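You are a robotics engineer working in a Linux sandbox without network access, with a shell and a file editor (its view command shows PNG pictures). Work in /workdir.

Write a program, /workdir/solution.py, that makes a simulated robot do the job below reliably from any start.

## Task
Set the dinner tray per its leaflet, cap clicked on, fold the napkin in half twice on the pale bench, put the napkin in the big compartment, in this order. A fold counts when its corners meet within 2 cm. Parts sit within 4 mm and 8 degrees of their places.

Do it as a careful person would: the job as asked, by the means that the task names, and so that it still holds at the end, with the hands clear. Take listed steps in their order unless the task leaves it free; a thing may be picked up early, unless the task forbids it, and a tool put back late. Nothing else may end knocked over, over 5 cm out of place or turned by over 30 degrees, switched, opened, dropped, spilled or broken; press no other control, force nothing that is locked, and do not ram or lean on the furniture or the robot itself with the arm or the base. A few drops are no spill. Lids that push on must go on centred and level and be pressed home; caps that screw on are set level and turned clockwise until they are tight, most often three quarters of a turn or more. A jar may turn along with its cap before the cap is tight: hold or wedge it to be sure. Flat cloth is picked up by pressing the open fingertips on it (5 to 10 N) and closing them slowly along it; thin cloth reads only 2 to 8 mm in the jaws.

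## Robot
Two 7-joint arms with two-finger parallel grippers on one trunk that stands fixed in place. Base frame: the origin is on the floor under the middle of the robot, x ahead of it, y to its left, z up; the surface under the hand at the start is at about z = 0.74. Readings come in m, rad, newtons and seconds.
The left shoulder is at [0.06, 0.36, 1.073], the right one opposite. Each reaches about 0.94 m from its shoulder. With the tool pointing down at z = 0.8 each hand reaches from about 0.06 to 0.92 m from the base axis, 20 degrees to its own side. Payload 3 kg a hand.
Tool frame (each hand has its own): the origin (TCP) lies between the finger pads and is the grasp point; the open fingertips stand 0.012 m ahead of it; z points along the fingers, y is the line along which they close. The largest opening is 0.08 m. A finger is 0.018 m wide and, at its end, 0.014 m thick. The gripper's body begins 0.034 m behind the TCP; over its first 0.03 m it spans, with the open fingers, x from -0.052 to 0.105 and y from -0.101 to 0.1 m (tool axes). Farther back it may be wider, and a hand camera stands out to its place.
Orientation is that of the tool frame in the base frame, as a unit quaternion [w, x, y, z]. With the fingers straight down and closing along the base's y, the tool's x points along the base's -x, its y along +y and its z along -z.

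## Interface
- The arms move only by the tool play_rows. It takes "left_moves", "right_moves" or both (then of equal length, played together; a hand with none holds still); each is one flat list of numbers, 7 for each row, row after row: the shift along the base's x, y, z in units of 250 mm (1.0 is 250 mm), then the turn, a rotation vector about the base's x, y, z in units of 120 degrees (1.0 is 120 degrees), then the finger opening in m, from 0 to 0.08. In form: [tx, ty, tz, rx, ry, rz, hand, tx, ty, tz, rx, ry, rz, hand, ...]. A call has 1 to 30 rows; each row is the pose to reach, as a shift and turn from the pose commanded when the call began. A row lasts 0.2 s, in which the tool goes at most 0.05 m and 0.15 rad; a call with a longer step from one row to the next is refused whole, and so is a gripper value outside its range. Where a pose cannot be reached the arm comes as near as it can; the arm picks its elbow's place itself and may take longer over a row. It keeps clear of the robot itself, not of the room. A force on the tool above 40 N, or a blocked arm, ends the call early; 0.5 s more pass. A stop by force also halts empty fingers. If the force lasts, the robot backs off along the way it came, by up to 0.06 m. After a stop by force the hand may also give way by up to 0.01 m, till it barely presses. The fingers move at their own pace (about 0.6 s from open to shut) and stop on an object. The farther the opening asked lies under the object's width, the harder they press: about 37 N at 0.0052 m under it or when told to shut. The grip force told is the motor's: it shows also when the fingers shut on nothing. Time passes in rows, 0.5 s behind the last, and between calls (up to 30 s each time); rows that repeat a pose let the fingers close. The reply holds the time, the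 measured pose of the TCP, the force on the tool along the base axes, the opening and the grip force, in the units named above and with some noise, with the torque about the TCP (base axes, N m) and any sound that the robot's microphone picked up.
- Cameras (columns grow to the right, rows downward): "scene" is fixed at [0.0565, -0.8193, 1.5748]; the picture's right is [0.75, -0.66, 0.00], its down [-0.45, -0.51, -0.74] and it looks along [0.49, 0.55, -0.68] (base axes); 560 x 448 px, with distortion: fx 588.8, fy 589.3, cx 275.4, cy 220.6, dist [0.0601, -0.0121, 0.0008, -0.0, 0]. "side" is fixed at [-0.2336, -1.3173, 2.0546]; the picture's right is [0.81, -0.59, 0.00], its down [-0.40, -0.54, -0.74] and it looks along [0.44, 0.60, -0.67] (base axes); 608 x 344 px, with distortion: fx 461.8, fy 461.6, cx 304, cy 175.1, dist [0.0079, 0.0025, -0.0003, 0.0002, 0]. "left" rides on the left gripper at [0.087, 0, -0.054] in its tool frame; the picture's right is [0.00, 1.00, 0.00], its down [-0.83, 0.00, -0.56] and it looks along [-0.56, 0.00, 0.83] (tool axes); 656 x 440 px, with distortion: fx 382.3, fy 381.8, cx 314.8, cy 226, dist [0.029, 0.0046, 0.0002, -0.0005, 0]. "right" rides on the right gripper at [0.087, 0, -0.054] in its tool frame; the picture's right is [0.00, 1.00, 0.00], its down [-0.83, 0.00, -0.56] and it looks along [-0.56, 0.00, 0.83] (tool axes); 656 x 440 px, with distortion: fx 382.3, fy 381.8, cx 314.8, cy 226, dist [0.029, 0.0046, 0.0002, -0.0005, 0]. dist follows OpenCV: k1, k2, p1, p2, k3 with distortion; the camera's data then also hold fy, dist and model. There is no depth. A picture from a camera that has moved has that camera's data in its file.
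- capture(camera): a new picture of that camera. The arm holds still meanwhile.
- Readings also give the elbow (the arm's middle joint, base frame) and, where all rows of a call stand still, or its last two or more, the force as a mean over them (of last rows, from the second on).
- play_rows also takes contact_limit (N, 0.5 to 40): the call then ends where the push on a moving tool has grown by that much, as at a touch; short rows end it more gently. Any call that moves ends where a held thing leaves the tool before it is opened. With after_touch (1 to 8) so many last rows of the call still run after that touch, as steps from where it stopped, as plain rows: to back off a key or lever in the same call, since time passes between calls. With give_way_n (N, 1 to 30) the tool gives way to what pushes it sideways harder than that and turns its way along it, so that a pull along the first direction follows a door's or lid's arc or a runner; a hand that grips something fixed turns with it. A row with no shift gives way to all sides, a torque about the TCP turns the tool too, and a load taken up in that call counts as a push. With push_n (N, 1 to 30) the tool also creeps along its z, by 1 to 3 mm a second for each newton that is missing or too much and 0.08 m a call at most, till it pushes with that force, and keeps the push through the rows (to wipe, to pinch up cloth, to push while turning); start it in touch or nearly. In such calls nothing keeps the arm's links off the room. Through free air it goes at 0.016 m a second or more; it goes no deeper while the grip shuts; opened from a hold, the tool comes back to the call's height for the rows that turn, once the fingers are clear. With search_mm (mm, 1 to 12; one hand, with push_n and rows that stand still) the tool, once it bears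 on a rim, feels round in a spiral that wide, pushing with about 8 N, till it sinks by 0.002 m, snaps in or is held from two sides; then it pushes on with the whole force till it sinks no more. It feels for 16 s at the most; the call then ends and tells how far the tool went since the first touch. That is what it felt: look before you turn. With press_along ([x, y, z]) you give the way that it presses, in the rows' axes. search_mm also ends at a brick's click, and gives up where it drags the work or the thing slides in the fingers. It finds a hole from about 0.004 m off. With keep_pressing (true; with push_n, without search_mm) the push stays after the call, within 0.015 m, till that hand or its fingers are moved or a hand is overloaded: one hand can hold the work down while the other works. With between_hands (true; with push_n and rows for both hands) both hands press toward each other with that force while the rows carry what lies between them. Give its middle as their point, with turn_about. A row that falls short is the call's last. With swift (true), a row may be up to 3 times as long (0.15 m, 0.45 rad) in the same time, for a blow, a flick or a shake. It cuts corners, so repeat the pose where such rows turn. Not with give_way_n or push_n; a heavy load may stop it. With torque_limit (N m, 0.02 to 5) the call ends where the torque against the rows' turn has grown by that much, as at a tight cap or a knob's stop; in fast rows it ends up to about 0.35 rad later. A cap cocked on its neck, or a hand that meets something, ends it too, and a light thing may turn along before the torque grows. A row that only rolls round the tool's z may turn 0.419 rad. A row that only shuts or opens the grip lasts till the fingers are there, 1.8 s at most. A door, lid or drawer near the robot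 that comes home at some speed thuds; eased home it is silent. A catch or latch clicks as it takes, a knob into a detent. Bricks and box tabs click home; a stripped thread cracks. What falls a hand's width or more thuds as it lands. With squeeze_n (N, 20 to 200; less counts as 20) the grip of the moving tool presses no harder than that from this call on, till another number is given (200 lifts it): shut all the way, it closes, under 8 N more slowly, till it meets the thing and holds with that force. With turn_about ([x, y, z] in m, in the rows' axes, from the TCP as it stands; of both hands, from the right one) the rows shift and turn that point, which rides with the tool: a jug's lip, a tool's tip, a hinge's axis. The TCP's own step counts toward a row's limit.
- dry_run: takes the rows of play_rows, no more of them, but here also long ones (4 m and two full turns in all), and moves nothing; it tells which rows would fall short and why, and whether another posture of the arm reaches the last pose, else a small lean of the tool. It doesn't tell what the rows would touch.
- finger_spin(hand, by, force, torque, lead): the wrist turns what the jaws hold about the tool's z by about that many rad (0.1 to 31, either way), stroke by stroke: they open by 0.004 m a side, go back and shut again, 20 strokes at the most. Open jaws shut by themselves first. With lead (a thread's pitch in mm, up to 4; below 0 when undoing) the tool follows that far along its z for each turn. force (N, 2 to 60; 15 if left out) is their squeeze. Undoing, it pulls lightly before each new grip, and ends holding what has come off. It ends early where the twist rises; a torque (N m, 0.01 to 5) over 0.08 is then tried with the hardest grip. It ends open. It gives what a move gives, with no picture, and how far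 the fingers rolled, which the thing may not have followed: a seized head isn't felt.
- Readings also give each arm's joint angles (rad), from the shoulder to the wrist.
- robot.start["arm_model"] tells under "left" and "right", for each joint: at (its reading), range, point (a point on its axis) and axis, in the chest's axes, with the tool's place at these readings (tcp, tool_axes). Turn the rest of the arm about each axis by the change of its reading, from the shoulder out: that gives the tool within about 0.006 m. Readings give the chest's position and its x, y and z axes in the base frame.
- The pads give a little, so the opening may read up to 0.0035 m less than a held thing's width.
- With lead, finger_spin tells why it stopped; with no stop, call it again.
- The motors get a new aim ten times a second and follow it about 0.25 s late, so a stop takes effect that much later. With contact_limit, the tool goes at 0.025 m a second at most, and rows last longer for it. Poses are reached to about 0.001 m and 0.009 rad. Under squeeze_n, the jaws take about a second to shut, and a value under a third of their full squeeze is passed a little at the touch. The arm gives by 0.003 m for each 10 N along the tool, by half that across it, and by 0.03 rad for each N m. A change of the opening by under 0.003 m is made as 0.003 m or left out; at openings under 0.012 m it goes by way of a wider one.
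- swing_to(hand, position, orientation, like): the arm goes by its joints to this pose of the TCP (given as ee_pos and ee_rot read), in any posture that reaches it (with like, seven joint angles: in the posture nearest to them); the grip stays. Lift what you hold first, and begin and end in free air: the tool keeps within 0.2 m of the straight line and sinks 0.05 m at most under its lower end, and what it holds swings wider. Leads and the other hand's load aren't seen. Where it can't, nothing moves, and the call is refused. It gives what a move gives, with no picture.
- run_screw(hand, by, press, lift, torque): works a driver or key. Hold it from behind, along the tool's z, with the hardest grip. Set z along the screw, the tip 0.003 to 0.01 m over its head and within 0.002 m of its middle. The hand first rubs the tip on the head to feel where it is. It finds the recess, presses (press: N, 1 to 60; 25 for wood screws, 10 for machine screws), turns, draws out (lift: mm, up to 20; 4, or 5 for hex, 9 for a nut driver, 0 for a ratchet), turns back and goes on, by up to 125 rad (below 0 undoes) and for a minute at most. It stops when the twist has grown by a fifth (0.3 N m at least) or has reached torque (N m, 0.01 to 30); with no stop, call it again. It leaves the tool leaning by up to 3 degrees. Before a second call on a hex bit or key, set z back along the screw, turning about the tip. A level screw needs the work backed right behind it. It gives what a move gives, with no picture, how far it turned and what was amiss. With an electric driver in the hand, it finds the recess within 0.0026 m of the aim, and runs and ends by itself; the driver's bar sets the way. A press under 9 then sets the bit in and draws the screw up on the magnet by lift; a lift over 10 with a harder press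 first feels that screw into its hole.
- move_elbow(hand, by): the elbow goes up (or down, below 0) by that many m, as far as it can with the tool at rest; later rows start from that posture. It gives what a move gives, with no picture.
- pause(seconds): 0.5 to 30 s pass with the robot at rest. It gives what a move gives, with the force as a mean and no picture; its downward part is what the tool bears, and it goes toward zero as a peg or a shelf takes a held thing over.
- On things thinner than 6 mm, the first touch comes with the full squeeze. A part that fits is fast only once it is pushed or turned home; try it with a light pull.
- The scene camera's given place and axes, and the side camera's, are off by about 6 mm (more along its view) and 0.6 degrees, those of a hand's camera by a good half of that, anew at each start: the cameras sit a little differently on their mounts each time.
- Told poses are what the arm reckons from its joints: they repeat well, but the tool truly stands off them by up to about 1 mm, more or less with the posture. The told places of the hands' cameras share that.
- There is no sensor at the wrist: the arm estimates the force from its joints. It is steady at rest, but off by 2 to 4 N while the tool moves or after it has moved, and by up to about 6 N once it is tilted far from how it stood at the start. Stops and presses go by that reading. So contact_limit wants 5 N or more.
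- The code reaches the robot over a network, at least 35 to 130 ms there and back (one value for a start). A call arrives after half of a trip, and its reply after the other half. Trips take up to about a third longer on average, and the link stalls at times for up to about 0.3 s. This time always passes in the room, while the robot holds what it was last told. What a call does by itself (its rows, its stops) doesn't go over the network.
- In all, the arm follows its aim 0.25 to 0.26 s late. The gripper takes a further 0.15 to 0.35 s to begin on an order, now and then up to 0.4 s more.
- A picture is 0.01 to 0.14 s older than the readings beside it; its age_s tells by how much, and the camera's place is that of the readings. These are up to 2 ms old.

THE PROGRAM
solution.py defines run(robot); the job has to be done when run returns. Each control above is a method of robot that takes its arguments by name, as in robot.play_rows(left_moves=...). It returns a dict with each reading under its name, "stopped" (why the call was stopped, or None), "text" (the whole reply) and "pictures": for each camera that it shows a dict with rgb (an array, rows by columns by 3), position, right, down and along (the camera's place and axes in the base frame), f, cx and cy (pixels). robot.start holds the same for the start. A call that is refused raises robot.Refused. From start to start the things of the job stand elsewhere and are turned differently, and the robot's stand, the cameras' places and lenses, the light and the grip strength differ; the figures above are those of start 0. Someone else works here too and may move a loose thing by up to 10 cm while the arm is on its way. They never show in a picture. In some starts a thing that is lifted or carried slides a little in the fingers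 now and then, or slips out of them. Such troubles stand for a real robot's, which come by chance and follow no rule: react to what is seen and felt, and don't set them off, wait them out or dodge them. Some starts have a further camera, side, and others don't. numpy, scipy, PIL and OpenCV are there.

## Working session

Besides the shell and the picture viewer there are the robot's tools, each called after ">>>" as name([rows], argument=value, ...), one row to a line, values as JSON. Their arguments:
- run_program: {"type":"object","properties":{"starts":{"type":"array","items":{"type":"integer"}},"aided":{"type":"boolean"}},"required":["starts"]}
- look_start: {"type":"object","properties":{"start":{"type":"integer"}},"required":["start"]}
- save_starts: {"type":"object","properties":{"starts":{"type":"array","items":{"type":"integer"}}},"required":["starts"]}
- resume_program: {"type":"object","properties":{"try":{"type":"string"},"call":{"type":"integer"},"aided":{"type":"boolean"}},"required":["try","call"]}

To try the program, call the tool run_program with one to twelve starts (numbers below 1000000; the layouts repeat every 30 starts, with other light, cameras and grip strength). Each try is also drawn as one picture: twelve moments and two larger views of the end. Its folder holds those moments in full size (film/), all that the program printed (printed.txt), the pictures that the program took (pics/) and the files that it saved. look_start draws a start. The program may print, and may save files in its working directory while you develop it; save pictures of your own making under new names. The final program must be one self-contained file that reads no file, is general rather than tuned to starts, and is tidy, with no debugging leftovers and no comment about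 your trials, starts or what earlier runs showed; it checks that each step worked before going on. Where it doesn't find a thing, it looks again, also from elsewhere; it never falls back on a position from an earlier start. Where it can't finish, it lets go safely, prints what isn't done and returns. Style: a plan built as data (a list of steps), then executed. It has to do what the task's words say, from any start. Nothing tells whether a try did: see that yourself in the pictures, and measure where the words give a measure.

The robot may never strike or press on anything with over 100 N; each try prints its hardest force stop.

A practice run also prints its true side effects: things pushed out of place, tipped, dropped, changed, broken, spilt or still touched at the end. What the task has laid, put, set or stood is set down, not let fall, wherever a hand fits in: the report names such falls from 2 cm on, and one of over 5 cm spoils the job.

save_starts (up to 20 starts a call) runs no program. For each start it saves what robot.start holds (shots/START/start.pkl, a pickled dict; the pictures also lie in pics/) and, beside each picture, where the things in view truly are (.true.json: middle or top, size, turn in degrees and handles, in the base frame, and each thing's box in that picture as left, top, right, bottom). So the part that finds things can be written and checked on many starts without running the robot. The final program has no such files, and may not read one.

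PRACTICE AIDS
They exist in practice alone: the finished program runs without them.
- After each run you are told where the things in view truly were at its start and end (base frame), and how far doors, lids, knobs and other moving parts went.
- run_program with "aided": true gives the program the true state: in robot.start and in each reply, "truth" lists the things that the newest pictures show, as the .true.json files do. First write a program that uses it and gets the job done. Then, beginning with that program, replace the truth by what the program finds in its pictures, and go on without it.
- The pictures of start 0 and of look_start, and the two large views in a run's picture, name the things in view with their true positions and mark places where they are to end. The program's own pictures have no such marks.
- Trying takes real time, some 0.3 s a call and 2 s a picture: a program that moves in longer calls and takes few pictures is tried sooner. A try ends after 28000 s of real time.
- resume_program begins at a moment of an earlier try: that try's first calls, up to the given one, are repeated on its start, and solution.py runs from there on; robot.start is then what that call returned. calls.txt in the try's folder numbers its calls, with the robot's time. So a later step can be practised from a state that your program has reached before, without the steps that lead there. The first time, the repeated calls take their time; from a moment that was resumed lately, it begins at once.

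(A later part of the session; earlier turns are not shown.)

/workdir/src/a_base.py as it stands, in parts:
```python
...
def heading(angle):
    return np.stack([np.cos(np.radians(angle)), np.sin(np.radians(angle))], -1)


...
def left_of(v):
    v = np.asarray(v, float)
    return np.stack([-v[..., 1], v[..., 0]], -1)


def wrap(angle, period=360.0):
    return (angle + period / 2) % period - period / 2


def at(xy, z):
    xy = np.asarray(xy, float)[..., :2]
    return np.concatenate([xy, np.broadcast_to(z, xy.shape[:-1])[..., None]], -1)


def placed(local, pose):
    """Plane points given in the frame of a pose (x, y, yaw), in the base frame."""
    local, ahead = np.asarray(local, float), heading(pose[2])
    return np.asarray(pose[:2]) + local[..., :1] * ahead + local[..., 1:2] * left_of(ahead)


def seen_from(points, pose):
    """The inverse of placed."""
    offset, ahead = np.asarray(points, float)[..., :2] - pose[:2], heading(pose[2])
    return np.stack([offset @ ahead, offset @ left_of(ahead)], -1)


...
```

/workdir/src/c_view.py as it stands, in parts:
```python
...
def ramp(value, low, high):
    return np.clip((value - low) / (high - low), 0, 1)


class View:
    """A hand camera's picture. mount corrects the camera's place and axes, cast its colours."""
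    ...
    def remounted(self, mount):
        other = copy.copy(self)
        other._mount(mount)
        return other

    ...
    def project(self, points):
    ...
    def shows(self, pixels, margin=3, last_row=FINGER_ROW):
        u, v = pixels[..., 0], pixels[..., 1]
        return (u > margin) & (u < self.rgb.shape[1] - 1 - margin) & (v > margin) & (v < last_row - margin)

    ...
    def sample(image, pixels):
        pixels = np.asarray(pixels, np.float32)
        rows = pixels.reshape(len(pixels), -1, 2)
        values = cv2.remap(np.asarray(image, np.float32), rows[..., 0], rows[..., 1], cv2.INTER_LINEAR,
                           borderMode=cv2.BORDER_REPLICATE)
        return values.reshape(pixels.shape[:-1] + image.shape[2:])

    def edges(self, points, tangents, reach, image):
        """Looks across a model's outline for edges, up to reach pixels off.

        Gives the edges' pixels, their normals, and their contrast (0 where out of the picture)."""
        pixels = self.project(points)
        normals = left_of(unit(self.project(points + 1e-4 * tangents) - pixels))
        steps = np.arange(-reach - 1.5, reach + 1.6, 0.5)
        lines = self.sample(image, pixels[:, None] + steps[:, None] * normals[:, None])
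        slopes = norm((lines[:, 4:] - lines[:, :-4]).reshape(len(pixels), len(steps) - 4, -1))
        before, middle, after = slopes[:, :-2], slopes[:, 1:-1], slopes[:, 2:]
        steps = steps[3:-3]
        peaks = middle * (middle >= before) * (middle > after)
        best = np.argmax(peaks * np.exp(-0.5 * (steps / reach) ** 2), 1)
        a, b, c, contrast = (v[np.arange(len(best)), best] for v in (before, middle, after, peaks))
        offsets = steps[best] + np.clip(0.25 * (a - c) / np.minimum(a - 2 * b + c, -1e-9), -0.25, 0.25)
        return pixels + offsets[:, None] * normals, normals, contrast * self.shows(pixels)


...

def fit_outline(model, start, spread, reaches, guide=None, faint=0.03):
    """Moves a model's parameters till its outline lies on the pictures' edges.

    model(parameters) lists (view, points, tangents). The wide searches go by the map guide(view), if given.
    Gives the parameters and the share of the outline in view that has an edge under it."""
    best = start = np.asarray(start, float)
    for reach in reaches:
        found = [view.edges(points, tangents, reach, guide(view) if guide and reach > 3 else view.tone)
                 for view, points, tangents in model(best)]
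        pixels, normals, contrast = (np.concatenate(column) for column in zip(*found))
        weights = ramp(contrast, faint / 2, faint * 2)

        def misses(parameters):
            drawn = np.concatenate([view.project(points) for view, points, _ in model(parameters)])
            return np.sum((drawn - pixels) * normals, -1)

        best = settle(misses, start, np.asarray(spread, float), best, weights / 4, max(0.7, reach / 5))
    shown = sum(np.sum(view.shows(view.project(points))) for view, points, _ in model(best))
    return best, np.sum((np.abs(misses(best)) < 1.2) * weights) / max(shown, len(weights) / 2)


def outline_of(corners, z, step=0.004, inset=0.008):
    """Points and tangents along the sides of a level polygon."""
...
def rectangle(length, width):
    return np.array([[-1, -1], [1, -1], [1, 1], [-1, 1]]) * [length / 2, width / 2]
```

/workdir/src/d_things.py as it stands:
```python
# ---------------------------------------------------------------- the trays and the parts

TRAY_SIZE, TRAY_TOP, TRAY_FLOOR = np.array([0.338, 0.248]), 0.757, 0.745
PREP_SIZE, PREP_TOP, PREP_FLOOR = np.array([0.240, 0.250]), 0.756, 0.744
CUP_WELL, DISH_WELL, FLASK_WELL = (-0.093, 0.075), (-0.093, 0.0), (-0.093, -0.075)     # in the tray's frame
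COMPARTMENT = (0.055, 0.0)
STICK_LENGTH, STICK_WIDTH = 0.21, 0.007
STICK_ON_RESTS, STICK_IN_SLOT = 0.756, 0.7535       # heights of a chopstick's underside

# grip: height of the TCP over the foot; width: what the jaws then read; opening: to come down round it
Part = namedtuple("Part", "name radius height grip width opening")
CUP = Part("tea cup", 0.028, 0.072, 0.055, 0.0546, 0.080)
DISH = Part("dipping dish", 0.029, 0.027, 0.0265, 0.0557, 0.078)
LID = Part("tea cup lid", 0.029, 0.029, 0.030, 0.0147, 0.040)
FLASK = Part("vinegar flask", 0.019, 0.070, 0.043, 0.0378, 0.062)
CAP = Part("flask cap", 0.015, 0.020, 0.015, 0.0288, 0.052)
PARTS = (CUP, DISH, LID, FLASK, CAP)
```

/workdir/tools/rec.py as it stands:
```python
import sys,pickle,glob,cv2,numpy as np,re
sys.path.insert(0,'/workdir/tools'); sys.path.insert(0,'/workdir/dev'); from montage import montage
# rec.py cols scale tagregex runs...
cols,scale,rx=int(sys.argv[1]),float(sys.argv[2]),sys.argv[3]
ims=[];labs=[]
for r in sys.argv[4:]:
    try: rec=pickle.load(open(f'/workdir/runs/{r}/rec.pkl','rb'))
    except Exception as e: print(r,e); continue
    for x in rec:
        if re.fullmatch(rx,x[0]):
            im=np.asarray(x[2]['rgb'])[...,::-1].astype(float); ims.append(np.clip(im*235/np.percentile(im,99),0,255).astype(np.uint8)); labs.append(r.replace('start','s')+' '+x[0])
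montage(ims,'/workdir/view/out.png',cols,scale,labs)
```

```bash
cd /workdir; for d in runs/071_*; do echo == $d; grep -E "^T (MOVED|LOST|tilted|missed|lost)|Error|Failed|SHORT|REFUSED" $d/log.txt | cut -c1-230; grep -E "^T (around|lifted|preplace)" $d/log.txt | python3 -c "
import sys,re
last={}
for l in sys.stdin:
    m=re.match(r'T (\w+) (.*?) \[(.*?)\] tilt (\d+)',l)
    if not m: print(l.strip()); continue
    v=[float(x) for x in m[3].split()]
    if m[1]=='around': a=v
    elif max(abs(x-y) for x,y in zip(a,v))>1.5 or int(m[4])>1: print('  slide',m[1],m[2],a,v,'tilt',m[4],l.split()[-1])
"; done
```

```text
== runs/071_start10
== runs/071_start12
  slide lifted walnut chopstick [-0.0, 1.0, 11.0] [-0.0, -1.0, 10.0] tilt 0 0.0059
  slide preplace walnut chopstick [-0.0, 1.0, 11.0] [0.0, 0.0, 9.0] tilt 0 0.0059
== runs/071_start20
T MOVED tea cup lid [0.576 0.187 0.744] [0.562 0.175 0.744]
T MOVED tea cup lid [0.562 0.175 0.744] [0.505 0.122 0.744]
T tilted {'name': 'dipping dish', 'centre': [0.454, -0.448, 0.782], 'size': [0.058, 0.058, 0.027], 'yaw': -158.0, 'tilt': 80, 'foot_top_z': [0.745, 0.82]}
T tilted {'name': 'vinegar flask', 'centre': [0.493, -0.488, 0.773], 'size': [0.038, 0.038, 0.07], 'yaw': -143.0, 'tilt': 73, 'foot_top_z': [0.737, 0.809]}
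T tilted {'name': 'dipping dish', 'centre': [0.454, -0.448, 0.782], 'size': [0.058, 0.058, 0.027], 'yaw': -158.0, 'tilt': 80, 'foot_top_z': [0.745, 0.82]}
T tilted {'name': 'vinegar flask', 'centre': [0.493, -0.488, 0.773], 'size': [0.038, 0.038, 0.07], 'yaw': -143.0, 'tilt': 73, 'foot_top_z': [0.737, 0.809]}
T tilted {'name': 'dipping dish', 'centre': [0.454, -0.448, 0.782], 'size': [0.058, 0.058, 0.027], 'yaw': -158.0, 'tilt': 80, 'foot_top_z': [0.745, 0.82]}
T tilted {'name': 'vinegar flask', 'centre': [0.493, -0.488, 0.773], 'size': [0.038, 0.038, 0.07], 'yaw': -143.0, 'tilt': 73, 'foot_top_z': [0.737, 0.809]}
T tilted {'name': 'dipping dish', 'centre': [0.454, -0.448, 0.782], 'size': [0.058, 0.058, 0.027], 'yaw': -158.0, 'tilt': 80, 'foot_top_z': [0.745, 0.82]}
T tilted {'name': 'vinegar flask', 'centre': [0.493, -0.488, 0.773], 'size': [0.038, 0.038, 0.07], 'yaw': -143.0, 'tilt': 73, 'foot_top_z': [0.737, 0.809]}
T tilted {'name': 'vinegar flask', 'centre': [0.483, -0.552, 0.775], 'size': [0.038, 0.038, 0.07], 'yaw': -178.0, 'tilt': 94, 'foot_top_z': [0.747, 0.802]}
T tilted {'name': 'vinegar flask', 'centre': [0.483, -0.552, 0.775], 'size': [0.038, 0.038, 0.07], 'yaw': -178.0, 'tilt': 94, 'foot_top_z': [0.747, 0.802]}
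T tilted {'name': 'vinegar flask', 'centre': [0.483, -0.552, 0.775], 'size': [0.038, 0.038, 0.07], 'yaw': -178.0, 'tilt': 94, 'foot_top_z': [0.747, 0.802]}
T tilted {'name': 'vinegar flask', 'centre': [0.483, -0.552, 0.775], 'size': [0.038, 0.038, 0.07], 'yaw': -178.0, 'tilt': 94, 'foot_top_z': [0.747, 0.802]}
T tilted {'name': 'vinegar flask', 'centre': [0.477, -0.549, 0.773], 'size': [0.038, 0.038, 0.07], 'yaw': 178.0, 'tilt': 98, 'foot_top_z': [0.743, 0.803]}
T tilted {'name': 'vinegar flask', 'centre': [0.477, -0.549, 0.773], 'size': [0.038, 0.038, 0.07], 'yaw': 178.0, 'tilt': 98, 'foot_top_z': [0.743, 0.803]}
T tilted {'name': 'vinegar flask', 'centre': [0.477, -0.549, 0.773], 'size': [0.038, 0.038, 0.07], 'yaw': 178.0, 'tilt': 98, 'foot_top_z': [0.743, 0.803]}
T tilted {'name': 'vinegar flask', 'centre': [0.477, -0.549, 0.773], 'size': [0.038, 0.038, 0.07], 'yaw': 178.0, 'tilt': 98, 'foot_top_z': [0.743, 0.803]}
T LOST flask cap stopped in row 5 (right hand): the held thing left the tool; the commanded pose is now the measured one [0.5797 0.0079 0.7823]
T lost flask cap [-79.  51. 186.] tilt 0 yaw -98.0 [0.579, 0.06, 0.754] 0.0799
T tilted {'name': 'vinegar flask', 'centre': [0.477, -0.549, 0.773], 'size': [0.038, 0.038, 0.07], 'yaw': 178.0, 'tilt': 98, 'foot_top_z': [0.743, 0.803]}
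T tilted {'name': 'vinegar flask', 'centre': [0.477, -0.549, 0.773], 'size': [0.038, 0.038, 0.07], 'yaw': 178.0, 'tilt': 98, 'foot_top_z': [0.743, 0.803]}
T tilted {'name': 'vinegar flask', 'centre': [0.477, -0.549, 0.773], 'size': [0.038, 0.038, 0.07], 'yaw': 178.0, 'tilt': 98, 'foot_top_z': [0.743, 0.803]}
T tilted {'name': 'vinegar flask', 'centre': [0.477, -0.549, 0.773], 'size': [0.038, 0.038, 0.07], 'yaw': 178.0, 'tilt': 98, 'foot_top_z': [0.743, 0.803]}
T tilted {'name': 'vinegar flask', 'centre': [0.48, -0.549, 0.773], 'size': [0.038, 0.038, 0.07], 'yaw': 178.0, 'tilt': 98, 'foot_top_z': [0.746, 0.8]}
T tilted {'name': 'flask cap', 'centre': [0.48, -0.549, 0.802], 'size': [0.03, 0.03, 0.02], 'yaw': -74.0, 'tilt': 8, 'foot_top_z': [0.79, 0.815]}
T tilted {'name': 'vinegar flask', 'centre': [0.48, -0.549, 0.773], 'size': [0.038, 0.038, 0.07], 'yaw': 178.0, 'tilt': 98, 'foot_top_z': [0.746, 0.8]}
T tilted {'name': 'flask cap', 'centre': [0.48, -0.549, 0.802], 'size': [0.03, 0.03, 0.02], 'yaw': -74.0, 'tilt': 8, 'foot_top_z': [0.79, 0.815]}
T tilted {'name': 'vinegar flask', 'centre': [0.487, -0.548, 0.773], 'size': [0.038, 0.038, 0.07], 'yaw': 178.0, 'tilt': 99, 'foot_top_z': [0.745, 0.801]}
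T tilted {'name': 'flask cap', 'centre': [0.541, -0.572, 0.755], 'size': [0.03, 0.03, 0.02], 'yaw': -172.0, 'tilt': 180, 'foot_top_z': [0.745, 0.765]}
  slide lifted tea cup [-1.0, -1.0, 18.0] [-1.0, 1.0, 18.0] tilt 1 0.0545
  slide preplace tea cup [-1.0, -1.0, 18.0] [-2.0, 1.0, 18.0] tilt 0 0.0545
  slide lifted vinegar flask [-1.0, 1.0, 8.0] [0.0, 1.0, 37.0] tilt 1 0.0221
  slide preplace vinegar flask [-1.0, 1.0, 8.0] [-30.0, -0.0, 26.0] tilt 69 0.0205
  slide lifted vinegar flask [0.0, 1.0, 6.0] [-0.0, 1.0, 5.0] tilt 73 0.038
  slide preplace vinegar flask [0.0, 1.0, 6.0] [0.0, 1.0, 5.0] tilt 72 0.038
  slide lifted vinegar flask [-0.0, -0.0, 16.0] [0.0, 0.0, 15.0] tilt 94 0.0363
  slide preplace vinegar flask [-0.0, -0.0, 16.0] [0.0, 0.0, 15.0] tilt 95 0.0363
  slide lifted flask cap [-1.0, 1.0, 5.0] [-1.0, 0.0, 3.0] tilt 3 0.0294
  slide preplace flask cap [-1.0, 1.0, 5.0] [-26.0, 45.0, 28.0] tilt 0 0.0
  slide lifted walnut chopstick [-1.0, 0.0, 10.0] [-1.0, 0.0, 8.0] tilt 0 0.0059
== runs/071_start23
  slide preplace dipping dish [-1.0, 0.0, 13.0] [-2.0, 1.0, 11.0] tilt 2 0.055
== runs/071_start41
  slide lifted tea cup lid [-0.0, -0.0, 16.0] [-0.0, 0.0, 14.0] tilt 0 0.0147
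  slide preplace vinegar flask [-0.0, 0.0, 8.0] [2.0, -1.0, 8.0] tilt 1 0.0378
== runs/071_start47
== runs/071_start56
  slide preplace dipping dish [-0.0, -1.0, 14.0] [0.0, -1.0, 15.0] tilt 4 0.0547
  slide lifted walnut chopstick [-1.0, -1.0, 10.0] [-1.0, 1.0, 10.0] tilt 0 0.0054
== runs/071_start6
T LOST dipping dish stopped in row 3 (right hand): the held thing left the tool; the commanded pose is now the measured one [0.4491 0.0978 0.7993]
T lost dipping dish [-77.   2. 182.] tilt 0 yaw -91.0 [0.449, 0.1, 0.757] 0.08
T LOST stick stopped in row 6 (right hand): the held thing left the tool; the commanded pose is now the measured one [ 0.3514 -0.0066  0.7811]
  slide lifted dipping dish [-0.0, -0.0, 13.0] [-1.0, -1.0, 42.0] tilt 0 0.0441
  slide preplace dipping dish [-0.0, -0.0, 13.0] [-1.0, -1.0, 42.0] tilt 0 0.0441
  slide preplace walnut chopstick [-0.0, 0.0, 10.0] [-41.0, -4.0, 29.0] tilt 3 0.0
== runs/071_start63
T LOST vinegar flask stopped in row 4 (right hand): the held thing left the tool; the commanded pose is now the measured one [0.5056 0.0354 0.817 ]
T lost vinegar flask [-47. -28. 189.] tilt 90 yaw -91.0 [0.476, 0.007, 0.763] 0.0798
T tilted {'name': 'vinegar flask', 'centre': [0.476, 0.007, 0.763], 'size': [0.038, 0.038, 0.07], 'yaw': -91.0, 'tilt': 90, 'foot_top_z': [0.74, 0.787]}
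T tilted {'name': 'vinegar flask', 'centre': [0.476, 0.007, 0.763], 'size': [0.038, 0.038, 0.07], 'yaw': -91.0, 'tilt': 90, 'foot_top_z': [0.74, 0.787]}
T tilted {'name': 'vinegar flask', 'centre': [0.476, 0.007, 0.763], 'size': [0.038, 0.038, 0.07], 'yaw': -91.0, 'tilt': 90, 'foot_top_z': [0.74, 0.787]}
T tilted {'name': 'vinegar flask', 'centre': [0.476, 0.006, 0.763], 'size': [0.038, 0.038, 0.07], 'yaw': -91.0, 'tilt': 90, 'foot_top_z': [0.74, 0.786]}
T MOVED late stopped in row 13 (right hand): the force on the tool changed by as much as was asked; the commanded pose now lies on the row's line, as far along as the tool got
T tilted {'name': 'vinegar flask', 'centre': [0.476, 0.006, 0.763], 'size': [0.038, 0.038, 0.07], 'yaw': -91.0, 'tilt': 90, 'foot_top_z': [0.74, 0.786]}
T tilted {'name': 'vinegar flask', 'centre': [0.476, 0.006, 0.763], 'size': [0.038, 0.038, 0.07], 'yaw': -91.0, 'tilt': 90, 'foot_top_z': [0.74, 0.786]}
T tilted {'name': 'vinegar flask', 'centre': [0.476, 0.006, 0.763], 'size': [0.038, 0.038, 0.07], 'yaw': -91.0, 'tilt': 90, 'foot_top_z': [0.74, 0.785]}
T MOVED late stopped in row 13 (right hand): the force on the tool changed by as much as was asked; the commanded pose now lies on the row's line, as far along as the tool got
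T tilted {'name': 'vinegar flask', 'centre': [0.476, 0.006, 0.763], 'size': [0.038, 0.038, 0.07], 'yaw': -91.0, 'tilt': 90, 'foot_top_z': [0.74, 0.785]}
T tilted {'name': 'vinegar flask', 'centre': [0.476, 0.006, 0.763], 'size': [0.038, 0.038, 0.07], 'yaw': -91.0, 'tilt': 90, 'foot_top_z': [0.74, 0.785]}
T tilted {'name': 'vinegar flask', 'centre': [0.476, 0.006, 0.763], 'size': [0.038, 0.038, 0.07], 'yaw': -91.0, 'tilt': 90, 'foot_top_z': [0.74, 0.785]}
T tilted {'name': 'vinegar flask', 'centre': [0.476, 0.006, 0.763], 'size': [0.038, 0.038, 0.07], 'yaw': -91.0, 'tilt': 90, 'foot_top_z': [0.74, 0.785]}
T tilted {'name': 'flask cap', 'centre': [0.425, -0.599, 0.76], 'size': [0.03, 0.03, 0.02], 'yaw': -18.0, 'tilt': 25, 'foot_top_z': [0.743, 0.777]}
T tilted {'name': 'vinegar flask', 'centre': [0.476, 0.006, 0.763], 'size': [0.038, 0.038, 0.07], 'yaw': -91.0, 'tilt': 90, 'foot_top_z': [0.74, 0.785]}
T tilted {'name': 'flask cap', 'centre': [0.425, -0.599, 0.76], 'size': [0.03, 0.03, 0.02], 'yaw': -18.0, 'tilt': 25, 'foot_top_z': [0.743, 0.777]}
T tilted {'name': 'vinegar flask', 'centre': [0.476, 0.006, 0.763], 'size': [0.038, 0.038, 0.07], 'yaw': -91.0, 'tilt': 90, 'foot_top_z': [0.74, 0.785]}
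T tilted {'name': 'flask cap', 'centre': [0.428, -0.599, 0.76], 'size': [0.03, 0.03, 0.02], 'yaw': -18.0, 'tilt': 25, 'foot_top_z': [0.743, 0.777]}
  slide preplace vinegar flask [0.0, 0.0, 8.0] [6.0, 30.0, 53.0] tilt 88 0.0
  slide lifted flask cap [0.0, 0.0, 5.0] [-1.0, 1.0, 3.0] tilt 0 0.0288
  slide preplace flask cap [0.0, 0.0, 5.0] [-2.0, -1.0, 5.0] tilt 0 0.0286
== runs/071_start9
T MOVED tea cup lid [0.507 0.147 0.744] [0.497 0.139 0.744]
T MOVED tea cup lid [0.497 0.139 0.744] [0.438 0.088 0.744]
```

```bash
cd /workdir
cat > tools/recs.py <<'E'
import pickle,cv2,numpy as np,glob,re
def load(run):
    rec=pickle.load(open(f'/workdir/runs/{run}/rec.pkl','rb'))
    for x in rec:
        if np.asarray(x[2]['rgb']).ndim<3 or np.asarray(x[2]['rgb']).shape[-1]!=3: x[2]['rgb']=cv2.imdecode(x[2]['rgb'],1)
    return rec
def runs(*pre): return sorted(d.split('/')[-1] for p in pre for d in glob.glob(f'/workdir/runs/{p}*') if glob.glob(d+'/rec.pkl'))
def source(upto='e'):
    return ''.join(open(f).read() for f in sorted(glob.glob('/workdir/src/[a-z]_*.py')) if f.split('/')[-1][0]<=upto)
E
python3 - <<'E'
s=open('/workdir/tools/rec.py').read()
s=s.replace("rec=pickle.load(open(f'/workdir/runs/{r}/rec.pkl','rb'))","rec=__import__('recs').load(r)").replace("for x in rec:","for i,x in enumerate(rec):").replace("if re.fullmatch(rx,x[0]):","if re.fullmatch(rx,x[0]) or re.fullmatch(rx,str(i)):").replace("+' '+x[0]","+f' {i} '+x[0]")
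open('/workdir/tools/rec.py','w').write(s)
E
python3 tools/rec.py 4 0.55 'lost|survey_mid|end' 071_start63 071_start6 071_start20 && cp view/out.png view/a.png && python3 tools/rec.py 3 0.5 'cal' 071_start63 && python3 -c "
import cv2,numpy as np
a=cv2.imread('/workdir/view/a.png');b=cv2.imread('/workdir/view/out.png')
b=np.pad(b,((0,0),(0,a.shape[1]-b.shape[1]),(0,0)));cv2.imwrite('/workdir/view/out.png',np.vstack([a,b]))"
```

```text
(no output)
```

View /workdir/view/out.png

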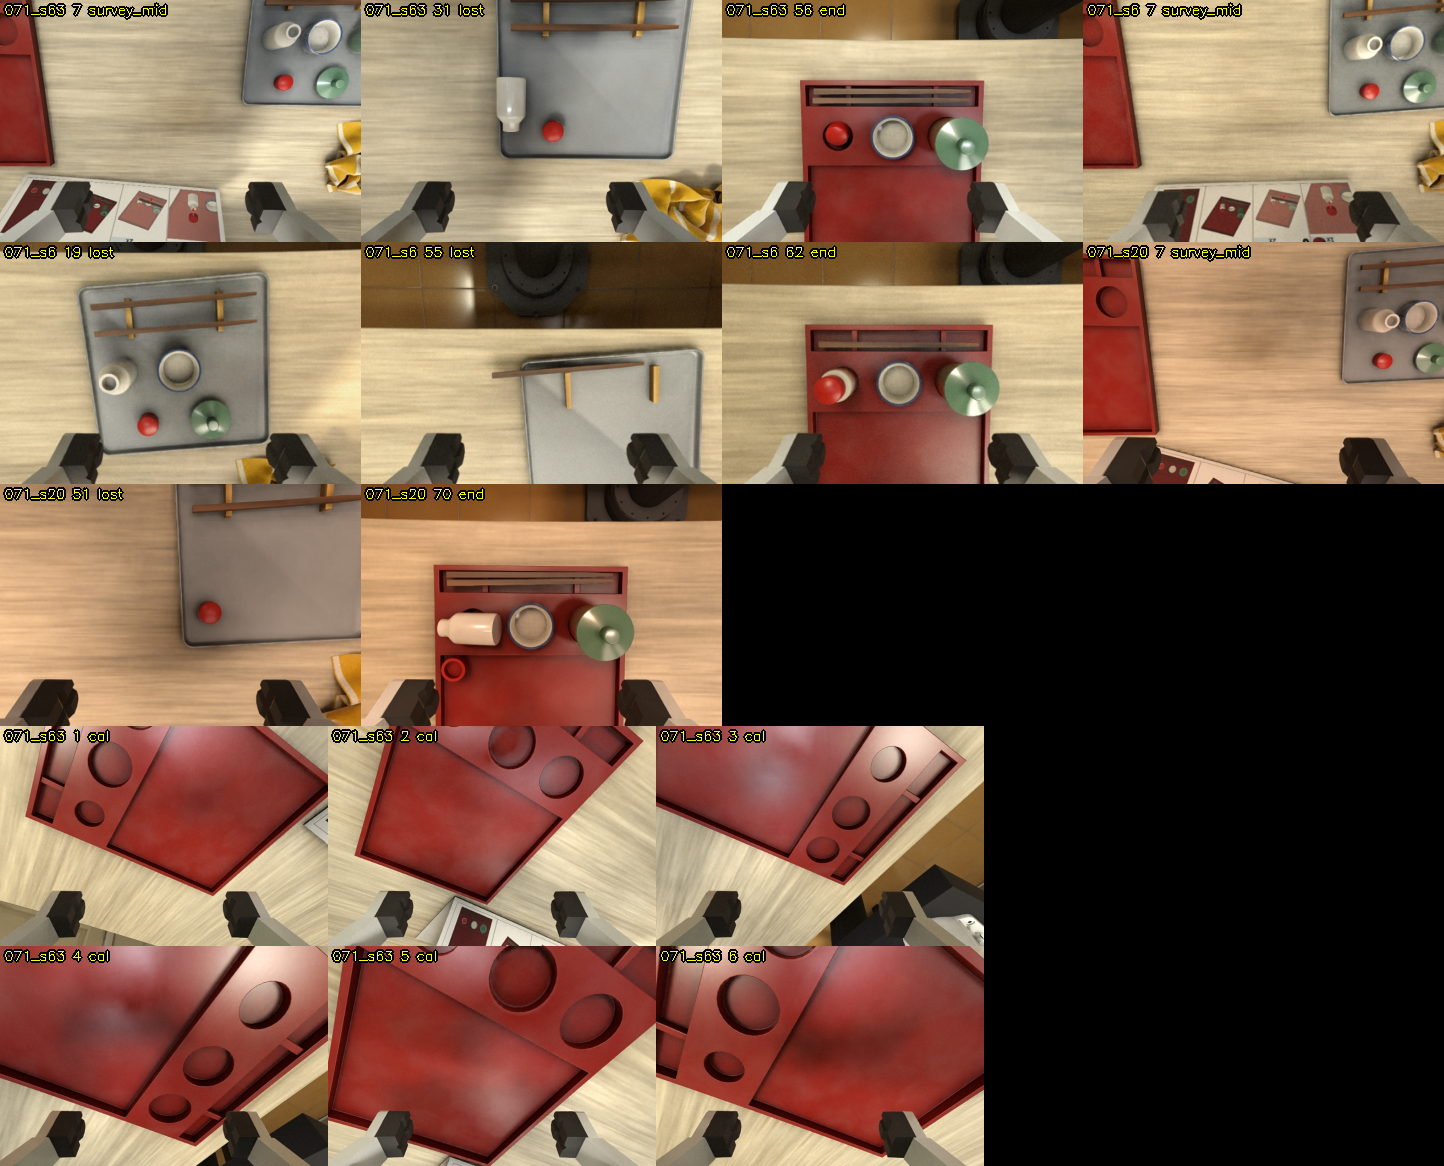

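```bash
cd /workdir && python3 - <<'E'
s=open('src/c_view.py').read()
s=s.replace('''    def edges(self, points''','''    def from_above(self, image, grid, z):
        """An image's values on a grid of bench points at the height z, 0 where they are out of the picture."""
        pixels = self.project(at(grid, z))
        return self.sample(image, pixels) * self.shows(pixels)

    def edges(self, points''')
s+='''def circle(radius, z, count=40):
    """Points and tangents round a level circle."""
    outward = heading(np.arange(count) * 360 / count)
    return at(radius * outward, z), at(left_of(outward), 0)


def joined(*outlines):
    return tuple(np.concatenate(column) for column in zip(*outlines))


def moved(outline, pose):
    """A level outline, shifted and turned to a pose."""
    points, tangents = outline
    return at(placed(points, pose), points[:, 2]), at(placed(tangents, (0, 0, pose[2])), tangents[:, 2])


def grid_round(xy, reach, step):
    ticks = np.arange(-reach, reach + step / 2, step)
    return np.asarray(xy[:2]) + np.stack(np.meshgrid(ticks, ticks, indexing="ij"), -1)


def patches(mask, least):
    """The mask's connected patches of at least so many cells, largest first."""
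    labels, _ = ndimage.label(mask)
    sizes = np.bincount(labels.ravel())[1:]
    return [labels == index + 1 for index in np.argsort(-sizes) if sizes[index] >= least]


'''
open('src/c_view.py','w').write(s)
s=open('src/d_things.py').read()
s+='''TRAY_RIM = outline_of(rectangle(*TRAY_SIZE), TRAY_TOP)
TRAY_LINES = joined(TRAY_RIM, outline_of(rectangle(0.215, 0.235) + COMPARTMENT, TRAY_TOP),
                    outline_of(rectangle(0.028, 0.235) + (-0.1485, 0), TRAY_TOP),
                    *(moved(circle(radius, TRAY_TOP), (*well, 0))
                      for well, radius in ((CUP_WELL, 0.027), (DISH_WELL, 0.027), (FLASK_WELL, 0.021))))
PREP_RIM = outline_of(rectangle(*PREP_SIZE), PREP_TOP - 0.003, inset=0.016)


def tray_colour(view):
    return ramp(view.red + view.blue, -0.05, 0.2)


def prep_colour(view):
    return ramp(view.blue - view.red, -0.30, -0.14)


def find_box(view, colour, size, z, near):
    """The rough pose of a tray of this colour and size, turned by less than 45 degrees; None if there is none."""
    grid = grid_round(near, 0.36, 0.003)
    mask = ndimage.binary_opening(view.from_above(colour, grid, z) > 0.5, iterations=3)
    for patch in patches(mask, 0.4 * np.prod(size) / 0.003 ** 2):
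        centre, _, angle = cv2.minAreaRect(grid[patch].astype(np.float32))
        pose = np.r_[centre, wrap(angle, 90)]
        if np.all(np.abs(np.ptp(seen_from(grid[patch], pose), axis=0) - size) < 0.03):
            return pose
    return None


def fit_tray(views, pose, mount, unsure):
    """The dinner tray's pose, and the camera's mount if that is unsure (1) rather than known (0)."""
    spread = np.r_[0.01, 0.01, 3, np.r_[[0.004] * 3, [0.007] * 3] * max(unsure, 1e-3)]
    best = start = np.r_[pose, mount]
    for outline, reaches in ((TRAY_RIM, (16, 6) if unsure else (8,)), (TRAY_LINES, (3, 2))):
        best, held = fit_outline(lambda p: [(view.remounted(p[3:]), *moved(outline, p)) for view in views],
                                 start, spread, reaches, tray_colour, guess=best)
    return best[:3], best[3:], held


def find_prep_tray(view, near):
    pose = find_box(view, prep_colour(view) * (view.light > -2.2), PREP_SIZE, PREP_TOP, near)
    if pose is None:
        return None
    return fit_outline(lambda p: [(view, *moved(PREP_RIM, p))], pose, (0.01, 0.01, 3), (12, 5), prep_colour)[0]


'''
open('src/d_things.py','w').write(s)
s=open('src/c_view.py').read()
s=s.replace("guide=None, faint=0.03):","guide=None, guess=None, faint=0.03):").replace("    best = start = np.asarray(start, float)\n    for reach","    start = np.asarray(start, float)\n    best = start if guess is None else guess\n    for reach")
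open('src/c_view.py','w').write(s)
E
cat > /tmp/cal.py <<'E'
import sys,pickle,time; sys.path.insert(0,'/workdir/tools'); import recs
exec(recs.source())
np.set_printoptions(precision=1,suppress=True,linewidth=200)
out={}
for run in recs.runs('070','071'):
    r=recs.load(run); ca=r[0][4]['cast']
    V=[View(x[2],cast=ca) for x in r[:9]]
    c=np.array([.521,-.525])+(.05 if run.endswith('t20') else 0)
    t=time.time()
    p0=find_box(V[0],tray_colour(V[0]),TRAY_SIZE,TRAY_TOP,(0.55,-0.5))
    if p0 is None: print(run,'none'); continue
    p,m,sup=fit_tray(V[:7],p0,np.zeros(6),1); t=time.time()-t
    p2,m2,_=fit_tray([V[i] for i in(0,1,2,3)],p0,np.zeros(6),1)
    print(run[4:],(p0[:2]-c)*1000,'fit',(p[:2]-c)*1000,p[2].round(2),m[:3]*1000,np.degrees(m[3:]).round(2),round(sup,2),round(t,1),'sub',(p2[:2]-c)*1000,(m2-m)[:3]*1000, 'each',[((fit_tray([v],p,m,0)[0]-p)[:2]*1000).round(1).tolist() for v in V[:7:2]])
    q=find_prep_tray(V[8].remounted(m),(0.47,0.1)); d=[t for t in r[8][3] if t['name']=='dipping dish'][0]
    print('      prep',None if q is None else ((q[:2]-placed((0.003,0.002),np.r_[d['centre'][:2],d['yaw']+90]))*1000,round(q[2]-d['yaw']-90,1)))
    out[run]=m
pickle.dump(out,open('/workdir/dev/mounts.pkl','wb'))
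E
python3 /tmp/cal.py
```

```text
start5 [-1.4 -3.5] fit [-0.2 -1.3] -0.07 [ 0.3  1.8 -1.9] [ 0.2  0.2 -0.2] 0.93 0.5 sub [-0.2 -1.3] [ 0.   0.4 -0. ] each [[0.2, -0.1], [0.0, 0.0], [-0.1, -0.0], [0.2, -0.4]]
      prep (array([-0.8, -1.3]), np.float64(0.1))
start10 [-1.  -3.5] fit [ 0.4 -1.3] 0.14 [ 2.1 -1.3  3.3] [ 0.1 -0.   0.3] 0.9 0.5 sub [ 0.3 -1.2] [-0.1  1.  -0.2] each [[0.8, -0.2], [-0.1, 0.1], [-0.1, -0.1], [0.5, -0.8]]
      prep (array([ 0.4, -1.4]), np.float64(-0.3))
start12 [-1.  -3.5] fit [ 0.9 -0.1] 0.57 [-3.  -0.6 -0.4] [-0.   0.8 -0.4] 0.84 0.5 sub [ 0.8 -0.4] [-0.   1.5 -0.1] each [[0.4, -0.3], [-0.8, 0.1], [0.0, 0.6], [0.4, -0.4]]
      prep (array([-0.7, -1.4]), np.float64(0.8))
071_start20 none
start23 [-2.5  1. ] fit [-0.3  0.5] -0.15 [1.2 2.5 0.8] [ 0.1 -0.3  0.4] 0.9 0.6 sub [-0.5  0.7] [ 0.   0.6 -0.2] each [[0.4, -0.1], [-0.4, 0.0], [-0.0, 0.0], [0.5, -0.4]]
      prep (array([-0.3,  0. ]), np.float64(-0.4))
start41 [-4.  1.] fit [0.3 0.8] 0.08 [-0.5  4.  -3.7] [-0.1  0.2 -0.2] 0.91 0.5 sub [0.2 0.8] [ 0.3  0.8 -0.2] each [[0.4, -0.2], [-0.2, -0.0], [-0.0, -0.1], [0.2, -0.6]]
      prep (array([0.8, 0.3]), np.float64(0.4))
start47 [-2.5  1. ] fit [0.9 1.3] -0.54 [ 0.4  2.4 -1.6] [-0.1  0.1  0.3] 0.78 0.5 sub [0.7 1.4] [ 0.6  2.1 -0.4] each [[0.9, -0.2], [-0.8, 0.4], [-0.1, 0.2], [1.7, 0.2]]
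      prep (array([1. , 1.3]), np.float64(-0.1))
start56 [-2.5  1. ] fit [-0.6 -0.6] -0.19 [0.1 3.5 0.3] [ 0.2 -0.2  0.3] 0.9 0.6 sub [-0.5 -0.5] [-0.   0.8 -0.2] each [[0.6, -0.1], [-0.1, -0.1], [-0.3, 0.2], [0.2, -0.7]]
      prep (array([ 0.1, -1. ]), np.float64(-0.7))
start6 [-2.5  2.5] fit [-0.  -1.4] -0.15 [-5.1 -0.8 -0.1] [-0.1  0.   0.1] 0.86 0.5 sub [-0.2 -1.4] [-0.2  0.6 -0.3] each [[0.2, -0.1], [-0.2, 0.1], [-0.3, 0.2], [0.5, -1.0]]
      prep (array([-0.7, -1.6]), np.float64(0.3))
start63 [-1.  -3.5] fit [ 0.3 -1.7] -0.23 [ 1.8  1.4 -7.2] [-0.   0.1 -0.1] 0.91 0.6 sub [ 0.1 -1.7] [ 0.  -0.3 -0. ] each [[-0.1, 0.1], [0.1, 0.1], [0.3, -0.5], [0.9, 0.6]]
      prep (array([ 1. , -2.5]), np.float64(-0.5))
start9 [-2.5  1. ] fit [1.1 1.5] 0.04 [-2.9  2.6 -0. ] [0.2 0.3 0.2] 0.83 0.5 sub [1.1 1.6] [ 0.3  0.7 -0.3] each [[0.6, -0.1], [0.1, 0.1], [-1.0, 0.2], [0.1, -0.1]]
      prep (array([0.5, 1.5]), np.float64(-0.4))
```

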